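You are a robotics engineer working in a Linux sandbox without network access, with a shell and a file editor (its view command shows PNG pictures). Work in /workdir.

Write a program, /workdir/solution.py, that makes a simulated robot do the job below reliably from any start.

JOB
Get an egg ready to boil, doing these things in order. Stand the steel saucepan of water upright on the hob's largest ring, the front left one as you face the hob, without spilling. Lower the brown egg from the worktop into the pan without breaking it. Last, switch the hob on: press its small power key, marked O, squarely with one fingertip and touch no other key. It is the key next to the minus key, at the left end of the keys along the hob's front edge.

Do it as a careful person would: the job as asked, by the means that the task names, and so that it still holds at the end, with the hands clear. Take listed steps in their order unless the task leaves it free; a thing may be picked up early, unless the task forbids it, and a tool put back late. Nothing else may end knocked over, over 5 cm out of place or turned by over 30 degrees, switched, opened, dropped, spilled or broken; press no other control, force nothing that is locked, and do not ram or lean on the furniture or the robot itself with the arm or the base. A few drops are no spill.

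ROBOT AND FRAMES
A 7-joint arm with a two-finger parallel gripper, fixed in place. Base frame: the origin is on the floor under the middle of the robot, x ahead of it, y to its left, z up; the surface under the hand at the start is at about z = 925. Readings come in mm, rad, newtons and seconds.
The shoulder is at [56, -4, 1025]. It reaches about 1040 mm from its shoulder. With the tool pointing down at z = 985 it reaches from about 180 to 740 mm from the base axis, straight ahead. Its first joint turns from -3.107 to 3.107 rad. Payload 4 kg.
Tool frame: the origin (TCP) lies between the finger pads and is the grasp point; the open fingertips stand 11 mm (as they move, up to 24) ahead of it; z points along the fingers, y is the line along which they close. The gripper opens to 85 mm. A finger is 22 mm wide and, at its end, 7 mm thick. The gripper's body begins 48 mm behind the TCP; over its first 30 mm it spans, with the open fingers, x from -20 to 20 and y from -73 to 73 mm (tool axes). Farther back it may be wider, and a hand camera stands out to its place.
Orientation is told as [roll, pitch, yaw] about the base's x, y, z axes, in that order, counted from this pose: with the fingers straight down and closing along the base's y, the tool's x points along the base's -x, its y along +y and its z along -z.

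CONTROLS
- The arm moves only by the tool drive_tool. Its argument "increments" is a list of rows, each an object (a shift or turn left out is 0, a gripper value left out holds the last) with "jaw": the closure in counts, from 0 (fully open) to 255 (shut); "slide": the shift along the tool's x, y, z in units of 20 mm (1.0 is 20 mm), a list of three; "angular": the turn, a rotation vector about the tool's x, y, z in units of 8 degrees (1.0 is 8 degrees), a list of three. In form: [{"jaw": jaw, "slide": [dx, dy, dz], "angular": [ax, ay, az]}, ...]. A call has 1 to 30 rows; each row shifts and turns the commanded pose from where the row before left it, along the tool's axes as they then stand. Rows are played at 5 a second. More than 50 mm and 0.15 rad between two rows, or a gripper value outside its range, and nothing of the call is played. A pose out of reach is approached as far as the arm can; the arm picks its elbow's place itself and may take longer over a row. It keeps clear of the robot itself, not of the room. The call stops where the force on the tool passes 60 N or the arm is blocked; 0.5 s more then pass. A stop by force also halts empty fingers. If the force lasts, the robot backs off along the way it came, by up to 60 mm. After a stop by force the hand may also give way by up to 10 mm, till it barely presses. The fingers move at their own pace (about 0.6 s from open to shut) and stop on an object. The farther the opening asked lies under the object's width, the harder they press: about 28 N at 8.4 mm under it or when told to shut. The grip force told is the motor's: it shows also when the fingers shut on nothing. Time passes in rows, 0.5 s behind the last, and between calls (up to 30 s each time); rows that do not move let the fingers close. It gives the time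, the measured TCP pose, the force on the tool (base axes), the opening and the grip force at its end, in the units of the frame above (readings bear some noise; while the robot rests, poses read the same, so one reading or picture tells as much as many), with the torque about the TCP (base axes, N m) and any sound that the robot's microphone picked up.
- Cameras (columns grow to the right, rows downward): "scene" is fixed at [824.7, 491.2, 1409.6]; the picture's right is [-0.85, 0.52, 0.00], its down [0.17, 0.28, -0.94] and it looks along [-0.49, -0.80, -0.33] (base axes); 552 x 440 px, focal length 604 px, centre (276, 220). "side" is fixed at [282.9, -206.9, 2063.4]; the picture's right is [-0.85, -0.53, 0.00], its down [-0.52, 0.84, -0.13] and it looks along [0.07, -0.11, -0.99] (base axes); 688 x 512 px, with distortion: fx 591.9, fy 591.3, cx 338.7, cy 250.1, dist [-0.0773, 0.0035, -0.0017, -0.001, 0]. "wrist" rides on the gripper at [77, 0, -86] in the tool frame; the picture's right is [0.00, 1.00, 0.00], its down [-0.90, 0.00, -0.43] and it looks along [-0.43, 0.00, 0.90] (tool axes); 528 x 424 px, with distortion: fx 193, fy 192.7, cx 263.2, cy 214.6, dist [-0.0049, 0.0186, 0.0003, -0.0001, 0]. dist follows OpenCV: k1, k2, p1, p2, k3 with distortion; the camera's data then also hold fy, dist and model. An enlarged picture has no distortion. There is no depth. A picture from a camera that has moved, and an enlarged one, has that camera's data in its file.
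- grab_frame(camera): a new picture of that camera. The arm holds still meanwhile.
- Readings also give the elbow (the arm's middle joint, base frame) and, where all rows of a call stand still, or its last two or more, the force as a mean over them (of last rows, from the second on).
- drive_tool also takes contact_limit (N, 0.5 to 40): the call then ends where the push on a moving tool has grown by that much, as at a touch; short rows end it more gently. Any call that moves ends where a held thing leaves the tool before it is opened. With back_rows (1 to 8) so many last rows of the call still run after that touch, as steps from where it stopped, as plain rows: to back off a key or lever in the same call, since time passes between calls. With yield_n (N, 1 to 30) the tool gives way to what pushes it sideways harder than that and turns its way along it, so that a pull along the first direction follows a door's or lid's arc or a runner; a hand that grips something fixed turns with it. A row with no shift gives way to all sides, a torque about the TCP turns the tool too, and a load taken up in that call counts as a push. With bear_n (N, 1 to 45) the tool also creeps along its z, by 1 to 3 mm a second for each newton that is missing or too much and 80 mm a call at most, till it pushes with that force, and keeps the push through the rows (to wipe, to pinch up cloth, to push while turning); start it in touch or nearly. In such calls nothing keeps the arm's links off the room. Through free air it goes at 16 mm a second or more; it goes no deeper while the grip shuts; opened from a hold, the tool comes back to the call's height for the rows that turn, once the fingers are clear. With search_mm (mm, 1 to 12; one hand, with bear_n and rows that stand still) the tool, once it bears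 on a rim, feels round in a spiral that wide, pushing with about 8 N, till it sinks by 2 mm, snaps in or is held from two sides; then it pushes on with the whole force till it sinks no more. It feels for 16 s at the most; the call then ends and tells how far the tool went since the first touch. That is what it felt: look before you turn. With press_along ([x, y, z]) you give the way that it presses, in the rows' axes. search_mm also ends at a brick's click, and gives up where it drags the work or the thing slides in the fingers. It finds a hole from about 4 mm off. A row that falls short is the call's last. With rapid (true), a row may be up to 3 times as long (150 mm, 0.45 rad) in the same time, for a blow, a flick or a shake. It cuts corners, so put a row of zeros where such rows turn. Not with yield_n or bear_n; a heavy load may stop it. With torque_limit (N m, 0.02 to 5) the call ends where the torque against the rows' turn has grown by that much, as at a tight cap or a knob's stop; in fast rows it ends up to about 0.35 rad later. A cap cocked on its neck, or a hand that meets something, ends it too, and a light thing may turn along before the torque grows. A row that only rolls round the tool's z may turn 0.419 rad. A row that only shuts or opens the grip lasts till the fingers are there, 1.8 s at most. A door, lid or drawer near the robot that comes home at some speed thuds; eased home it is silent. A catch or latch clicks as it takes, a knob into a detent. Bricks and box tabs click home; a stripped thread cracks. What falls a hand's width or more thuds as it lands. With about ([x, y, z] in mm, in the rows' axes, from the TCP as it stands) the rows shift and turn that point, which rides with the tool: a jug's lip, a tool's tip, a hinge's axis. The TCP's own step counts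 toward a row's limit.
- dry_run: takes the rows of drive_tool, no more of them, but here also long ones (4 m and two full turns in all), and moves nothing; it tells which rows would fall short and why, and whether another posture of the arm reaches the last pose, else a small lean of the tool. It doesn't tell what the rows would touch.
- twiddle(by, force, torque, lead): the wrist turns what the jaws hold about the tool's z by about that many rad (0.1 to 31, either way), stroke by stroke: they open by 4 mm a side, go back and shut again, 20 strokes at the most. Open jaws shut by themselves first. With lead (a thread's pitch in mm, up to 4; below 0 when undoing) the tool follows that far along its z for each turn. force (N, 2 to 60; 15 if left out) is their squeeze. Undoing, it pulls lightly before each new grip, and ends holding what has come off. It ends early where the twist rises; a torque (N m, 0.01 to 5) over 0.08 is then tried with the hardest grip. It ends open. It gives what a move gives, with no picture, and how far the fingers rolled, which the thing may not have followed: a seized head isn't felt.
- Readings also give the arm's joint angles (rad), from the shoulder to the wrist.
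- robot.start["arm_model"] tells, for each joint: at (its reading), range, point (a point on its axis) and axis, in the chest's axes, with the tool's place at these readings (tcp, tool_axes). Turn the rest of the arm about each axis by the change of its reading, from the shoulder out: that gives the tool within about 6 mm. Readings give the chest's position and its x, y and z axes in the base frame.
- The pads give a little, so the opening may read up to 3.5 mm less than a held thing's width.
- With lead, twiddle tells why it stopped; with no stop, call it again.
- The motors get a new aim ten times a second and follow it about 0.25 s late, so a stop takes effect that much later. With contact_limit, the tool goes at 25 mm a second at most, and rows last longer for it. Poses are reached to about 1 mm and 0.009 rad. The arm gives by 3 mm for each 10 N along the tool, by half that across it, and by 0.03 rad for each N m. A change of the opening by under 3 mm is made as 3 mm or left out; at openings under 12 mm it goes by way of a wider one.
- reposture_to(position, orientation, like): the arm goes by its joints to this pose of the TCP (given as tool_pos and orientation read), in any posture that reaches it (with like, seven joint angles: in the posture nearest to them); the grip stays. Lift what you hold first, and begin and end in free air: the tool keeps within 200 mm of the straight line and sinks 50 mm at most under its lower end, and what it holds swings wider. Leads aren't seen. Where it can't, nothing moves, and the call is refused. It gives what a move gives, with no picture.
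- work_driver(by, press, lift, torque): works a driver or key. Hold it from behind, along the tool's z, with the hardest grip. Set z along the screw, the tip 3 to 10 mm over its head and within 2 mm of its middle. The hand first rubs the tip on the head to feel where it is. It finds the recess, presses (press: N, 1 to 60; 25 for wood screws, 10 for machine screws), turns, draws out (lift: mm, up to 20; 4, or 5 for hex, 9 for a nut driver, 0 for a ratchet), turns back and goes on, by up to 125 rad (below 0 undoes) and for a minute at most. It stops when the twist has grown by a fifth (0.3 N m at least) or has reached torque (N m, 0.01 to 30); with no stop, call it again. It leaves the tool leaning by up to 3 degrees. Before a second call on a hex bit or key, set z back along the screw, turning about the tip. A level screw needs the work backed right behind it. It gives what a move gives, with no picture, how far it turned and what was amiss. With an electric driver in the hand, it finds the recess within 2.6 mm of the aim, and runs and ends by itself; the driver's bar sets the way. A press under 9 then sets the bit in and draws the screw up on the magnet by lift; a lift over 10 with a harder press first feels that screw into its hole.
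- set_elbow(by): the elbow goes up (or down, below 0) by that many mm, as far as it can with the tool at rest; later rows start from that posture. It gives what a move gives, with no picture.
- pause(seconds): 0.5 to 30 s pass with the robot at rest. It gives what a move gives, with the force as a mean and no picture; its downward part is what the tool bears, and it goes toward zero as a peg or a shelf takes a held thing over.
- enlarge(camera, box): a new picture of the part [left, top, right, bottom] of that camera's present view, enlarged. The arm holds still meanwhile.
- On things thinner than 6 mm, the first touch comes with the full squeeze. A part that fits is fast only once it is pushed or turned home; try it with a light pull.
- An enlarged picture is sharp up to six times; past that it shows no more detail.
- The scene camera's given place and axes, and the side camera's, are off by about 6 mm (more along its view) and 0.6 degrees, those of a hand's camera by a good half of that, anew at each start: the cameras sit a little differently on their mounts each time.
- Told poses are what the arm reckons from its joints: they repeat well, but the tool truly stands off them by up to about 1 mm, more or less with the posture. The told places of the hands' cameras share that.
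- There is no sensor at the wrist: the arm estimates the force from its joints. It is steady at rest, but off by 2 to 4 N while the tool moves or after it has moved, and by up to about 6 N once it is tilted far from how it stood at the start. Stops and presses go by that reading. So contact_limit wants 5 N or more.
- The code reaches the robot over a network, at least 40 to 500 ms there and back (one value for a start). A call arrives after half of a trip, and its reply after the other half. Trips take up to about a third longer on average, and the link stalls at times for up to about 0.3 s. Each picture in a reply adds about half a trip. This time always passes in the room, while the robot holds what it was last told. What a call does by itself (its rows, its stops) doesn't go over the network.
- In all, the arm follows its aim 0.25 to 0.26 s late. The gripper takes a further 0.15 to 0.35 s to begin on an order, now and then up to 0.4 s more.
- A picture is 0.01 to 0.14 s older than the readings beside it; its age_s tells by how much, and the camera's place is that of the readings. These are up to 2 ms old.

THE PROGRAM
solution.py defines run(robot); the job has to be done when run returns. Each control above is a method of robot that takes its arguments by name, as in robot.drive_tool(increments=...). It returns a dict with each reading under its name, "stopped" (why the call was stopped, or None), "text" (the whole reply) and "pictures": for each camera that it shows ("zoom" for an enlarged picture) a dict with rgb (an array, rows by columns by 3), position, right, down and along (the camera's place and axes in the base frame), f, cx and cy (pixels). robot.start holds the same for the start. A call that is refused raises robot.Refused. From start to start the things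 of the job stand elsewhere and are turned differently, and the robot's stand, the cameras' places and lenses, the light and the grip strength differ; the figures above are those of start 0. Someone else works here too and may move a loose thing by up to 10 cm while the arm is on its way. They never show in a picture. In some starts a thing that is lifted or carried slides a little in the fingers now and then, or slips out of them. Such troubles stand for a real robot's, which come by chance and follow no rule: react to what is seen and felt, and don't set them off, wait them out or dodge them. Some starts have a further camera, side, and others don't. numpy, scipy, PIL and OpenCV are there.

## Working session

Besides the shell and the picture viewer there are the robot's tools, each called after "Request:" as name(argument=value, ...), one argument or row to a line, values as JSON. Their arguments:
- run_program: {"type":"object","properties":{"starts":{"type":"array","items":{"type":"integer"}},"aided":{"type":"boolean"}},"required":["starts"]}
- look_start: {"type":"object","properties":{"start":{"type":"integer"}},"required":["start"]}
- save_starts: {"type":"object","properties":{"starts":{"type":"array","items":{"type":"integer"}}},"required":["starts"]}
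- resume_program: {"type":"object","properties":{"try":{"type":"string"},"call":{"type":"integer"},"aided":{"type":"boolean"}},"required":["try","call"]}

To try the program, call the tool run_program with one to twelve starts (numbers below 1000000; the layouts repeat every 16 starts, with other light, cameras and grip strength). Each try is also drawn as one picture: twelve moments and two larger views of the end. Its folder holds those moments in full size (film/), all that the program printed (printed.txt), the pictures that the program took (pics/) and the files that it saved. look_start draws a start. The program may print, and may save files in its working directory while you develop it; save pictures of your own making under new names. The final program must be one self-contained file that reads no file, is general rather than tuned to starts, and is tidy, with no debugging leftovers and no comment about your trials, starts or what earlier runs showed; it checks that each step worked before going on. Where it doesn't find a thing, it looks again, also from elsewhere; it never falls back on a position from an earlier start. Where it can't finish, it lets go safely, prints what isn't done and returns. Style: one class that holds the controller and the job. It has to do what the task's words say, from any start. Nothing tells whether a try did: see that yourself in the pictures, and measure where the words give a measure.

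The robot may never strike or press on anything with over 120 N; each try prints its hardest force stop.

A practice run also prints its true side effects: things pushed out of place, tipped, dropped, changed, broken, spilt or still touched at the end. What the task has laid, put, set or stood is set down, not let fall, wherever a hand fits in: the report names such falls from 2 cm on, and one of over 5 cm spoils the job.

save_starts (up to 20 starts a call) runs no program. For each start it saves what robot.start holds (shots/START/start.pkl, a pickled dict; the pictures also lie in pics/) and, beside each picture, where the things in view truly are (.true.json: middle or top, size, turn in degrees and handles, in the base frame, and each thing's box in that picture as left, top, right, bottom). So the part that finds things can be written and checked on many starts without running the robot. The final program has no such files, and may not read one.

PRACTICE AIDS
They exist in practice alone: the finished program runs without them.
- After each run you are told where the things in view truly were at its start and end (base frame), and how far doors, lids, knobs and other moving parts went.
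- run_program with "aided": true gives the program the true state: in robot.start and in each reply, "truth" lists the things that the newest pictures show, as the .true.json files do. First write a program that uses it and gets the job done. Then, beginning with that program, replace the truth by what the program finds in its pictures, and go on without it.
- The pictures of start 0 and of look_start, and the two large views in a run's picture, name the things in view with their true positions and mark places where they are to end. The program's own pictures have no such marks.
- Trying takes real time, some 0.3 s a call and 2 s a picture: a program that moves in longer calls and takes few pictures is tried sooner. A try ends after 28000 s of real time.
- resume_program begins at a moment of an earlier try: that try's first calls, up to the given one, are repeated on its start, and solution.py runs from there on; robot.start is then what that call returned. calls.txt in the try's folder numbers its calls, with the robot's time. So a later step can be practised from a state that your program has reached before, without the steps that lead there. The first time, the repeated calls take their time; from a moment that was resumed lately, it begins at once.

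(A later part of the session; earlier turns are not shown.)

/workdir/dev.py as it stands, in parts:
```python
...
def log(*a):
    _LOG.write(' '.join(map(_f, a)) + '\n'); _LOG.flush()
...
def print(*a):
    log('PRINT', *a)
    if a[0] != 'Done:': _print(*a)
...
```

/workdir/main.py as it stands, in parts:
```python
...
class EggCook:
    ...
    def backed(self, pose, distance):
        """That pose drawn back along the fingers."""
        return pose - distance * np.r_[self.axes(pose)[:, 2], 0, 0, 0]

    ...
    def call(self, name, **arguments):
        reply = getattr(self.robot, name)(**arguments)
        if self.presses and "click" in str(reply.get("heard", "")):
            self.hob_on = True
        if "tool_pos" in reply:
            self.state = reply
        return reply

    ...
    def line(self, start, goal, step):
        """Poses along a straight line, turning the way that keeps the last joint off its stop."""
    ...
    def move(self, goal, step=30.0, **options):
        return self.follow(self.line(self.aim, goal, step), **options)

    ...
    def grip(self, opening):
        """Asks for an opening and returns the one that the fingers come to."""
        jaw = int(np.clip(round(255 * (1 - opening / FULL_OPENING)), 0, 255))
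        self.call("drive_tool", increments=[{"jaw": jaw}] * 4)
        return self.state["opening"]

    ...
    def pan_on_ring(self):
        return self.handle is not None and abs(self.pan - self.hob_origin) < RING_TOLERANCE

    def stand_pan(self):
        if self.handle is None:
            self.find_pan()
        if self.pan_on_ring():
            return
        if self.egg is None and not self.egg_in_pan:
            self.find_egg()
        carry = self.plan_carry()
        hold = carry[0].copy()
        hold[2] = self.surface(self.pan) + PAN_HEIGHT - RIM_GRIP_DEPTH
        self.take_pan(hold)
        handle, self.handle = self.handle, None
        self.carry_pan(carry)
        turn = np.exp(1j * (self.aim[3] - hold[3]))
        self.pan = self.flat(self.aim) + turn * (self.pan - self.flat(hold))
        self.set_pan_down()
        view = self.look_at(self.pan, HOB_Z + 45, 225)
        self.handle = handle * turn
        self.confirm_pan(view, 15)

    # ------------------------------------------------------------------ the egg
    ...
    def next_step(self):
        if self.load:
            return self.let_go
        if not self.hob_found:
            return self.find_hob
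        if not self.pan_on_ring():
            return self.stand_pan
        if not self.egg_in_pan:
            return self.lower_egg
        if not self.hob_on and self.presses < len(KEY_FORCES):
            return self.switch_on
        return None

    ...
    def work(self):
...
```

Request:
resume_program(
  try="013_start16017",
  call=67,
  aided=true,
)

```text
start 16017: the program ran to its end; ended at 233 s after 51 calls; force stops 0; side effects: none; picture: runs/015_start16017/film.png
truly, at the start (base frame, mm): saucepan middle [525.0, -420.0, 986.0], turned -135.0 degrees; hob front left ring top [325.0, -682.0, 931.0], turned -135.0 degrees; egg middle [447.0, -290.0, 945.0], turned 14.0 degrees; hob power key middle [194.0, -576.0, 931.0], slid to -0.0 (shut 0.0, open 2.0); hob minus key middle [166.0, -604.0, 931.0], slid to -0.0 (shut 0.0, open 2.0); hob plus key middle [137.0, -632.0, 931.0], slid to -0.0 (shut 0.0, open 2.0); hob one zone key middle [95.0, -675.0, 931.0], slid to -0.0 (shut 0.0, open 2.0)
truly, at the end (base frame, mm): saucepan middle [276.0, -735.0, 992.0], turned -134.0 degrees; hob front left ring top [325.0, -682.0, 931.0], turned -135.0 degrees; egg middle [335.0, -701.0, 956.0], turned -67.0 degrees; hob power key middle [194.0, -576.0, 931.0], slid to -0.0 (shut 0.0, open 2.0); hob minus key middle [166.0, -604.0, 931.0], slid to -0.0 (shut 0.0, open 2.0); hob plus key middle [137.0, -632.0, 931.0], slid to -0.0 (shut 0.0, open 2.0); hob one zone key middle [95.0, -675.0, 931.0], slid to -0.0 (shut 0.0, open 2.0); hob two zone key middle [67.0, -703.0, 931.0], slid to -0.0 (shut 0.0, open 2.0); hob three zone key middle [38.0, -731.0, 931.0], slid to -0.0 (shut 0.0, open 2.0); hob four zone key middle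 [10.0, -759.0, 931.0], slid to -0.0 (shut 0.0, open 2.0)
truly, parts that move: hob power key slides from 0 (shut) to 2 (open) mm: -0 at the start, -0 to 1.2 on the way, -0 at the end; hob minus key slides from 0 (shut) to 2 (open) mm: -0 at the start, -0 to -0 on the way, -0 at the end; hob plus key slides from 0 (shut) to 2 (open) mm: -0 at the start, -0 to -0 on the way, -0 at the end; hob one zone key slides from 0 (shut) to 2 (open) mm: -0 at the start, -0 to -0 on the way, -0 at the end; hob two zone key slides from 0 (shut) to 2 (open) mm: -0 at the start, -0 to -0 on the way, -0 at the end; hob three zone key slides from 0 (shut) to 2 (open) mm: -0 at the start, -0 to -0 on the way, -0 at the end; hob four zone key slides from 0 (shut) to 2 (open) mm: -0 at the start, -0 to -0 on the way, -0 at the end
a_before -0.0 ['saucepan', 'hob front left ring', 'egg', 'hob power key', 'hob minus key', 'hob plus key', 'hob one zone key', 'hob two zone key', 'hob three zone key', 'hob four zone key']
[177.3, -560.8, 952.1] [2.5, 0.1, 10.1] click 1.2
None
None
b_after_first -0.0 ['saucepan', 'hob front left ring', 'egg', 'hob power key', 'hob minus key', 'hob plus key', 'hob one zone key', 'hob two zone key', 'hob three zone key', 'hob four zone key']
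None
c_later -0.0 ['saucepan', 'hob front left ring', 'egg', 'hob power key', 'hob minus key', 'hob plus key', 'hob one zone key', 'hob two zone key', 'hob three zone key', 'hob four zone key']
[181.9, -552.4, 960.0] [0.0, 0.417, 0.778]
side 1 [175.8, -559.4, 959.1]
958.1 -0.4 None -0.0
957.1 0.2 None -0.0
956.4 2.2 None 0.5
955.5 3.9 click 1.1
955.4 4.6 None 1.1
955.2 7.3 None 1.1
955.2 8.9 None 1.1
954.6 9.9 None 1.1
954.3 12.3 None 1.1
d_corner1 -0.0 ['saucepan', 'hob front left ring', 'egg', 'hob power key', 'hob minus key', 'hob plus key', 'hob one zone key', 'hob two zone key', 'hob three zone key', 'hob four zone key']
side -1 [188.0, -547.4, 959.4]
958.4 0.5 None -0.0
956.3 0.6 None -0.0
955.8 1.1 None -0.0
955.8 4.3 None -0.0
955.6 6.9 None -0.0
955.5 8.6 None -0.0
955.4 9.9 None -0.0
954.9 12.6 None -0.0
954.6 13.8 None -0.0
d_corner-1 -0.0 ['saucepan', 'hob front left ring', 'egg', 'hob power key', 'hob minus key', 'hob plus key', 'hob one zone key', 'hob two zone key', 'hob three zone key', 'hob four zone key']
```

```bash
cd /workdir && cp main.py solution.py && python3 - <<'E'
import cv2,glob,numpy as np
d='/workdir/runs/015_start16017/'
ims=[cv2.imread(d+n+'.png') for n in ('a_before','b_after_first','c_later','d_corner1')]
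ims=[cv2.resize(x[170:330,110:310],None,fx=2.6,fy=2.6) for x in ims]
cv2.imwrite('tmp/a.png',np.vstack([np.hstack(ims[:2]),np.hstack(ims[2:])]))
E
```

```text
(no output)
```

View /workdir/tmp/a.png

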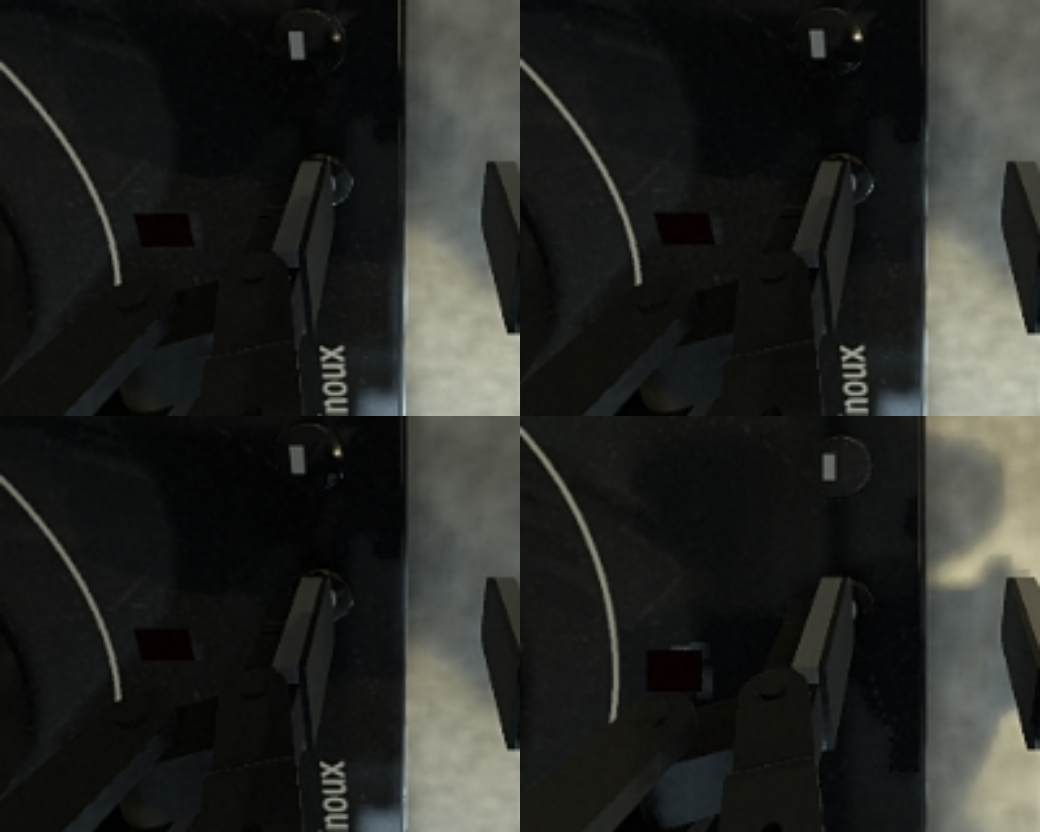

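```bash
cd /workdir && awk '/take_pan ->/{p=1} p{print} /stand_pan ->/{exit}' runs/012_start4015/log.txt | cut -c1-200 | head -30; grep -B3 "take_pan ->" runs/012_start4015/log.txt | cut -c1-200; grep -h "255 " runs/01[12]*/log.txt | sed 's/.* op //' | tr '\n' ';'
```

```text
take_pan -> None
  #18 drive 7   t 38.30 [404.4, -249.7, 1019.5, -1.29, 0.17, -0.48] F [-1.10 0.40 -10.20] op 7.60 19.50 
  #19 drive 4   t 39.70 [404.6, -249.4, 1036.7, -1.29, 0.19, -0.47] F [0.40 -1.00 -10.50] op 14.40 17.30 
  #20 drive 1   t 40.50 [405.8, -247.3, 1037.9, -1.3, 0.19, -0.46] F [0.30 1.30 -10.00] op 14.80 17.20 
  #21 drive 6  {'contact_limit': 15} t 45.20 [453.1, -313.4, 1037.6, -1.3, 0.18, -0.46] F [-0.20 -0.20 -9.30] op 13.20 19.20 
  #22 drive 4   t 46.70 [452.6, -313.5, 1053.4, -1.31, 0.19, -0.46] F [-0.20 -0.60 -8.60] op 14.00 19.90 
  #23 drive 6  {'contact_limit': 15} t 51.00 [446.0, -405.8, 1052.1, -1.3, 0.19, -0.46] F [0.10 1.40 -8.70] op 12.40 19.70 
  #24 drive 5  {'contact_limit': 15} t 55.10 [407.5, -481.4, 1052.8, -1.37, 0.15, -0.47] F [-0.20 -0.60 -9.00] op 11.60 19.80 
  #25 drive 5  {'contact_limit': 15} t 58.80 [344.2, -527.4, 1052.4, -1.69, -0.01, -0.5] F [1.10 0.20 -8.30] op 10.80 20.10 
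  #26 drive 5  {'contact_limit': 15} t 63.20 [272.0, -553.9, 1049.6, -2.02, -0.17, -0.47] F [0.50 -0.20 -7.10] op 8.00 19.70 
  #27 drive 5  {'contact_limit': 15} t 67.20 [195.2, -553.0, 1038.3, -2.35, -0.32, -0.4] F [-1.50 -1.40 -7.50] op 5.20 18.70 
carry_pan -> None
  #28 drive 21  {'contact_limit': 14} t 71.20 [194.7, -553.3, 1016.0, -2.36, -0.3, -0.41] F [-0.40 -0.60 -5.10] op 4.00 16.80 STOP stopped in row 17: the force on the tool changed by as much as was as
  #29 drive 4 195  t 73.00 [195.0, -553.7, 1015.6, -2.35, -0.31, -0.39] F [0.80 -1.90 -0.80] op 20.00 0.00 
  #30 drive 4 111  t 75.00 [195.0, -553.7, 1015.6, -2.35, -0.31, -0.39] F [0.70 -1.80 -0.80] op 48.00 0.00 
  #31 drive 5   t 77.30 [195.4, -553.7, 1060.2, -2.35, -0.31, -0.39] F [-0.70 -0.70 -2.70] op 48.00 0.10 
  #32 drive 2   t 78.30 [195.4, -553.1, 1099.3, -2.35, -0.31, -0.39] F [-1.60 -0.20 -1.90] op 48.00 0.00 
  #33 drive 15   t 81.90 [225.9, -562.6, 1109.3, -1.01, 0.03, -0.05] F [-0.80 -0.60 0.60] op 48.00 0.00 
  #34 drive 4 0  t 83.90 [225.8, -562.7, 1109.1, -1.01, 0.03, -0.05] F [-0.40 -0.40 0.50] op 84.80 0.10 
  #35 PIC 7  pan (250.2,-613.2) 10.0 tilt 0 z 931.0 egg [382.0, -360.0, 945.0] -107.0
spot_pan -> (251.2,-613.6)
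stand_pan -> None
  #15 drive 2   t 31.40 [405.5, -248.6, 1049.1, -1.29, 0.19, -0.47] F [0.20 -1.00 -0.20] op 48.00 0.00 
  #16 drive 11  {'contact_limit': 8} t 34.10 [404.6, -248.9, 994.4, -1.29, 0.19, -0.47] F [0.90 -1.10 0.90] op 48.00 0.00 
  #17 drive 4 255  t 36.30 [406.8, -248.4, 995.7, -1.3, 0.18, -0.47] F [4.60 0.10 1.60] op 5.20 18.90 
take_pan -> None
2.60 22.80 ;4.00 23.50 ;2.70 32.80 ;2.70 32.60 ;2.80 18.40 ;4.40 27.30 ;2.80 28.90 ;2.80 28.90 ;2.80 28.80 ;2.80 28.70 ;2.70 29.50 ;4.50 37.90 ;3.50 33.40 ;2.60 23.40 ;2.80 34.30 ;2.80 34.20 ;5.20 26.30 ;3.20 22.10 ;5.20 18.90 ;2.90 17.00 ;2.90 30.50 ;2.90 31.70 ;
```

```bash
cd /workdir && python3 - <<'E'
s=open('main.py').read()
old='''        self.handle = handle * turn
        self.confirm_pan(view, 15)
'''
new=old+'''        if not self.pan_on_ring():
            raise RuntimeError("the saucepan slipped or touched, and was set down on the way")
'''
assert old in s
open('main.py','w').write(s.replace(old,new))
E
cat > fault.py <<'E'

import os, re
_N = int(re.search(r'start(\d+)', os.getcwd()).group(1)) if re.search(r'start(\d+)', os.getcwd()) else None
class Fault(Dev):
    done = set()
    def once(self, key):
        if key in MODES and key not in self.done:
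            self.done.add(key); log('PRINT FAULT', key); return True
        return False
    def carry_egg(self, goal, step=20.0):
        if step == 15 and self.once('egg_low'):
            poses = self.line(self.aim, goal, step)
            rows = []; aim = self.aim
            for i, pose in enumerate(poses[:30]):
                axes = self.axes(aim)
                turn = Rotation.from_matrix(axes.T @ self.axes(pose)).as_rotvec()
                row = {"slide": (axes.T @ (pose[:3] - aim[:3]) / 20).tolist(), "angular": (turn / np.radians(8)).tolist()}
                if i == 1: row['jaw'] = 115
                rows.append(row); aim = pose
            self.call('drive_tool', increments=rows); self.aim = np.array(aim)
            self.grip(34.5)
        super().carry_egg(goal, step)
    def set_egg_down(self, rest):
        if self.once('egg_in'):
            self.move(self.backed(rest, 30), 5); self.grip(48); self.grip(34.5)
        super().set_egg_down(rest)
    def take_egg(self):
        if self.once('egg_moved'):
            self.egg += 95 * self.hob_right * np.exp(1j * 2.6)
        super().take_egg()
    def plan_carry(self):
        if self.once('pan_moved'):
            self.pan += 95 * self.hob_right * np.exp(-1j * 1.2)
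        return super().plan_carry()
    def go(self, goal, step=30.0):
        return super().go(goal, step)
    def egg_grip(self, heading):
        self.g = getattr(self, 'g', 0) + 1
        if self.g == 2 and self.once('egg_late'):
            self.egg += 30j * np.exp(1j * heading)
        return super().egg_grip(heading)
    def confirm_pan(self, view, tolerance):
        if tolerance == 8 and self.once('pan_late'):
            return
        super().confirm_pan(view, tolerance)
def run(robot):
    global MODES
    p = robot.start['truth']
    egg = [t for t in p if t['name'] == 'egg']
    key = round(egg[0]['centre'][0]) if egg else 0
    MODES = {396: ['egg_low', 'pan_moved'], 447: ['egg_moved', 'egg_in'], 297: ['egg_late', 'pan_moved', 'pan_late'], 241: ['egg_low', 'egg_moved'], 228: ['egg_low', 'egg_late']}.get(key, ['egg_low'])
    try: Fault(robot).work()
    except Exception:
        log(_tb.format_exc()); print(_tb.format_exc()[-400:])
E
cat main.py dev.py fault.py > solution.py
```

```text
(no output)
```

Request:
run_program(
  starts=[16000,16017,16034,16051,16187],
  aided=true,
)

```text
start 16000: the program ran to its end; ended at 175 s after 89 calls; force stops 0; side effects: none; picture: runs/016_start16000/film.png
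truly, at the start (base frame, mm): saucepan middle [629.0, -240.0, 986.0], turned 40.0 degrees; hob front left ring top [290.0, -647.0, 931.0], turned -135.0 degrees; egg middle [396.0, -236.0, 945.0], turned 176.0 degrees; hob power key middle [158.0, -540.0, 931.0], slid to -0.0 (shut 0.0, open 2.0)
truly, at the end (base frame, mm): saucepan middle [347.0, -601.0, 992.0], turned 36.0 degrees; hob front left ring top [290.0, -647.0, 931.0], turned -135.0 degrees; egg middle [292.0, -664.0, 956.0], turned 109.0 degrees; hob power key middle [158.0, -540.0, 931.0], slid to -0.0 (shut 0.0, open 2.0); hob minus key middle [130.0, -568.0, 931.0], slid to -0.0 (shut 0.0, open 2.0); hob plus key middle [102.0, -597.0, 931.0], slid to -0.0 (shut 0.0, open 2.0); hob one zone key middle [60.0, -639.0, 931.0], slid to -0.0 (shut 0.0, open 2.0); hob two zone key middle [31.0, -668.0, 931.0], slid to -0.0 (shut 0.0, open 2.0); hob three zone key middle [3.0, -696.0, 931.0], slid to -0.0 (shut 0.0, open 2.0); hob four zone key middle [-25.0, -724.0, 931.0], slid to -0.0 (shut 0.0, open 2.0); cutlery drawer middle [143.0, -727.0, 787.0], slid to 0.0 (shut 0.0, open 410.0)
truly, parts that move: hob power key slides from 0 (shut) to 2 (open) mm: -0 at the start, -0 to 0.8 on the way, -0 at the end; hob minus key slides from 0 (shut) to 2 (open) mm: -0 at the start, -0 to -0 on the way, -0 at the end; hob plus key slides from 0 (shut) to 2 (open) mm: -0 at the start, -0 to -0 on the way, -0 at the end; hob one zone key slides from 0 (shut) to 2 (open) mm: -0 at the start, -0 to -0 on the way, -0 at the end; hob two zone key slides from 0 (shut) to 2 (open) mm: -0 at the start, -0 to -0 on the way, -0 at the end; hob three zone key slides from 0 (shut) to 2 (open) mm: -0 at the start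, -0 to -0 on the way, -0 at the end; hob four zone key slides from 0 (shut) to 2 (open) mm: -0 at the start, -0 to -0 on the way, -0 at the end; cutlery drawer slides from 0 (shut) to 410 (open) mm: 0 at the start, 0 to 0 on the way, 0 at the end
stand_pan: the saucepan is not where it was expected
lower_egg: the egg slipped out of the fingers

start 16017: the program ran to its end; ended at 176 s after 76 calls; force stops 0; side effects: none; picture: runs/016_start16017/film.png
truly, at the start (base frame, mm): saucepan middle [525.0, -420.0, 986.0], turned -135.0 degrees; hob front left ring top [325.0, -682.0, 931.0], turned -135.0 degrees; egg middle [447.0, -290.0, 945.0], turned 14.0 degrees; hob power key middle [194.0, -576.0, 931.0], slid to -0.0 (shut 0.0, open 2.0); hob minus key middle [166.0, -604.0, 931.0], slid to -0.0 (shut 0.0, open 2.0); hob plus key middle [137.0, -632.0, 931.0], slid to -0.0 (shut 0.0, open 2.0); hob one zone key middle [95.0, -675.0, 931.0], slid to -0.0 (shut 0.0, open 2.0)
truly, at the end (base frame, mm): saucepan middle [274.0, -734.0, 992.0], turned -134.0 degrees; hob front left ring top [325.0, -682.0, 931.0], turned -135.0 degrees; egg middle [334.0, -690.0, 956.0], turned -56.0 degrees; hob power key middle [194.0, -576.0, 931.0], slid to -0.0 (shut 0.0, open 2.0); hob minus key middle [166.0, -604.0, 931.0], slid to -0.0 (shut 0.0, open 2.0); hob plus key middle [137.0, -632.0, 931.0], slid to -0.0 (shut 0.0, open 2.0); hob one zone key middle [95.0, -675.0, 931.0], slid to -0.0 (shut 0.0, open 2.0); hob two zone key middle [67.0, -703.0, 931.0], slid to -0.0 (shut 0.0, open 2.0); hob three zone key middle [38.0, -731.0, 931.0], slid to -0.0 (shut 0.0, open 2.0); hob four zone key middle [10.0, -759.0, 931.0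], slid to -0.0 (shut 0.0, open 2.0)
truly, parts that move: hob power key slides from 0 (shut) to 2 (open) mm: -0 at the start, -0 to 0.6 on the way, -0 at the end; hob minus key slides from 0 (shut) to 2 (open) mm: -0 at the start, -0 to -0 on the way, -0 at the end; hob plus key slides from 0 (shut) to 2 (open) mm: -0 at the start, -0 to -0 on the way, -0 at the end; hob one zone key slides from 0 (shut) to 2 (open) mm: -0 at the start, -0 to -0 on the way, -0 at the end; hob two zone key slides from 0 (shut) to 2 (open) mm: -0 at the start, -0 to -0 on the way, -0 at the end; hob three zone key slides from 0 (shut) to 2 (open) mm: -0 at the start, -0 to -0 on the way, -0 at the end; hob four zone key slides from 0 (shut) to 2 (open) mm: -0 at the start, -0 to -0 on the way, -0 at the end; cutlery drawer slides from 0 (shut) to 410 (open) mm: 0 at the start, 0 to 0 on the way, 0 at the end
lower_egg: the egg is not where it was expected
lower_egg: the egg did not get all the way down

start 16034: the program ran to its end; ended at 197 s after 88 calls; force stops 0; side effects: none; picture: runs/016_start16034/film.png
truly, at the start (base frame, mm): saucepan middle [493.0, -341.0, 986.0], turned -135.0 degrees; hob front left ring top [290.0, -647.0, 931.0], turned -135.0 degrees; egg middle [297.0, -365.0, 945.0], turned -141.0 degrees; hob power key middle [158.0, -540.0, 931.0], slid to -0.0 (shut 0.0, open 2.0)
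truly, at the end (base frame, mm): saucepan middle [238.0, -703.0, 992.0], turned -135.0 degrees; hob front left ring top [290.0, -647.0, 931.0], turned -135.0 degrees; egg middle [315.0, -666.0, 956.0], turned -61.0 degrees; hob power key middle [158.0, -540.0, 931.0], slid to -0.0 (shut 0.0, open 2.0); hob minus key middle [130.0, -568.0, 931.0], slid to -0.0 (shut 0.0, open 2.0); hob plus key middle [102.0, -597.0, 931.0], slid to -0.0 (shut 0.0, open 2.0); hob one zone key middle [60.0, -639.0, 931.0], slid to -0.0 (shut 0.0, open 2.0); hob two zone key middle [31.0, -668.0, 931.0], slid to -0.0 (shut 0.0, open 2.0); cutlery drawer middle [143.0, -727.0, 787.0], slid to 0.0 (shut 0.0, open 410.0)
truly, parts that move: hob power key slides from 0 (shut) to 2 (open) mm: -0 at the start, -0 to 1 on the way, -0 at the end; hob minus key slides from 0 (shut) to 2 (open) mm: -0 at the start, -0 to -0 on the way, -0 at the end; hob plus key slides from 0 (shut) to 2 (open) mm: -0 at the start, -0 to -0 on the way, -0 at the end; hob one zone key slides from 0 (shut) to 2 (open) mm: -0 at the start, -0 to -0 on the way, -0 at the end; hob two zone key slides from 0 (shut) to 2 (open) mm: -0 at the start, -0 to -0 on the way, -0 at the end; cutlery drawer slides from 0 (shut) to 410 (open) mm: 0 at the start, 0 to 0 on the way, 0 at the end; hob three zone key slides from 0 (shut) to 2 (open) mm: -0 at the start, -0 to -0 on the way, -0 at the end; hob four zone key slides from 0 (shut) to 2 (open) mm: -0 at the start, -0 to -0 on the way, -0 at the end
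stand_pan: the fingers missed the saucepan's rim
lower_egg: the fingers missed the egg

start 16051: the program ran to its end; ended at 209 s after 93 calls; force stops 0; side effects: none; picture: runs/016_start16051/film.png
truly, at the start (base frame, mm): saucepan middle [473.0, -407.0, 986.0], turned 36.0 degrees; hob front left ring top [255.0, -682.0, 931.0], turned -135.0 degrees; egg middle [241.0, -350.0, 945.0], turned 33.0 degrees; hob power key middle [123.0, -576.0, 931.0], slid to -0.0 (shut 0.0, open 2.0)
truly, at the end (base frame, mm): saucepan middle [303.0, -620.0, 992.0], turned 54.0 degrees; hob front left ring top [255.0, -682.0, 931.0], turned -135.0 degrees; egg middle [266.0, -701.0, 956.0], turned 107.0 degrees; hob power key middle [123.0, -576.0, 931.0], slid to -0.0 (shut 0.0, open 2.0); hob minus key middle [95.0, -604.0, 931.0], slid to -0.0 (shut 0.0, open 2.0); hob plus key middle [67.0, -632.0, 931.0], slid to -0.0 (shut 0.0, open 2.0); hob one zone key middle [24.0, -675.0, 931.0], slid to -0.0 (shut 0.0, open 2.0); hob two zone key middle [-4.0, -703.0, 931.0], slid to -0.0 (shut 0.0, open 2.0); hob three zone key middle [-32.0, -731.0, 931.0], slid to -0.0 (shut 0.0, open 2.0); hob four zone key middle [-61.0, -759.0, 931.0], slid to -0.0 (shut 0.0, open 2.0); cutlery drawer middle [107.0, -763.0, 787.0], slid to 0.0 (shut 0.0, open 410.0)
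truly, parts that move: hob power key slides from 0 (shut) to 2 (open) mm: -0 at the start, -0 to 0.9 on the way, -0 at the end; hob minus key slides from 0 (shut) to 2 (open) mm: -0 at the start, -0 to -0 on the way, -0 at the end; hob plus key slides from 0 (shut) to 2 (open) mm: -0 at the start, -0 to -0 on the way, -0 at the end; hob one zone key slides from 0 (shut) to 2 (open) mm: -0 at the start, -0 to -0 on the way, -0 at the end; hob two zone key slides from 0 (shut) to 2 (open) mm: -0 at the start, -0 to -0 on the way, -0 at the end; hob three zone key slides from 0 (shut) to 2 (open) mm: -0 at the start, -0 to -0 on the way, -0 at the end; hob four zone key slides from 0 (shut) to 2 (open) mm: -0 at the start, -0 to -0 on the way, -0 at the end; cutlery drawer slides from 0 (shut) to 410 (open) mm: 0 at the start, 0 to 0 on the way, 0 at the end
lower_egg: the egg is not where it was expected
lower_egg: the egg slipped out of the fingers

start 16187: the program ran to its end; ended at 181 s after 100 calls; force stops 0; side effects: none; picture: runs/016_start16187/film.png
truly, at the start (base frame, mm): saucepan middle [465.0, -272.0, 986.0], turned 49.0 degrees; hob front left ring top [255.0, -612.0, 931.0], turned -135.0 degrees; egg middle [228.0, -298.0, 945.0], turned 30.0 degrees; hob power key middle [123.0, -505.0, 931.0], slid to -0.0 (shut 0.0, open 2.0); hob minus key middle [95.0, -533.0, 931.0], slid to -0.0 (shut 0.0, open 2.0); hob plus key middle [67.0, -561.0, 931.0], slid to -0.0 (shut 0.0, open 2.0); hob one zone key middle [24.0, -604.0, 931.0], slid to -0.0 (shut 0.0, open 2.0); hob two zone key middle [-4.0, -632.0, 931.0], slid to -0.0 (shut 0.0, open 2.0); hob three zone key middle [-32.0, -660.0, 931.0], slid to -0.0 (shut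 0.0, open 2.0)
truly, at the end (base frame, mm): saucepan middle [307.0, -553.0, 992.0], turned 49.0 degrees; hob front left ring top [255.0, -612.0, 931.0], turned -135.0 degrees; egg middle [265.0, -629.0, 956.0], turned 108.0 degrees; hob power key middle [123.0, -505.0, 931.0], slid to -0.0 (shut 0.0, open 2.0); hob minus key middle [95.0, -533.0, 931.0], slid to -0.0 (shut 0.0, open 2.0); hob plus key middle [67.0, -561.0, 931.0], slid to -0.0 (shut 0.0, open 2.0); hob one zone key middle [24.0, -604.0, 931.0], slid to -0.0 (shut 0.0, open 2.0); hob two zone key middle [-4.0, -632.0, 931.0], slid to -0.0 (shut 0.0, open 2.0); hob three zone key middle [-32.0, -660.0, 931.0], slid to -0.0 (shut 0.0, open 2.0); hob four zone key middle [-61.0, -689.0, 931.0], slid to -0.0 (shut 0.0, open 2.0)
truly, parts that move: hob power key slides from 0 (shut) to 2 (open) mm: -0 at the start, -0 to 0.7 on the way, -0 at the end; hob minus key slides from 0 (shut) to 2 (open) mm: -0 at the start, -0 to -0 on the way, -0 at the end; hob plus key slides from 0 (shut) to 2 (open) mm: -0 at the start, -0 to -0 on the way, -0 at the end; hob one zone key slides from 0 (shut) to 2 (open) mm: -0 at the start, -0 to -0 on the way, -0 at the end; hob two zone key slides from 0 (shut) to 2 (open) mm: -0 at the start, -0 to -0 on the way, -0 at the end; hob three zone key slides from 0 (shut) to 2 (open) mm: -0 at the start, -0 to -0 on the way, -0 at the end; hob four zone key slides from 0 (shut) to 2 (open) mm: -0 at the start, -0 to -0 on the way, -0 at the end; cutlery drawer slides from 0 (shut) to 410 (open) mm: 0 at the start, 0 to 0 on the way, 0 at the end
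lower_egg: the fingers missed the egg
lower_egg: the egg slipped out of the fingers
```

```bash
cd /workdir && cp main.py solution.py && python3 -c "
import solution
print([n%16 for n in [52012,61341,70446,83215,91007,27501,33316,48815,57230,66444,74129,88806]])"
```

```text
[12, 13, 14, 15, 15, 13, 4, 15, 14, 12, 1, 6]
```

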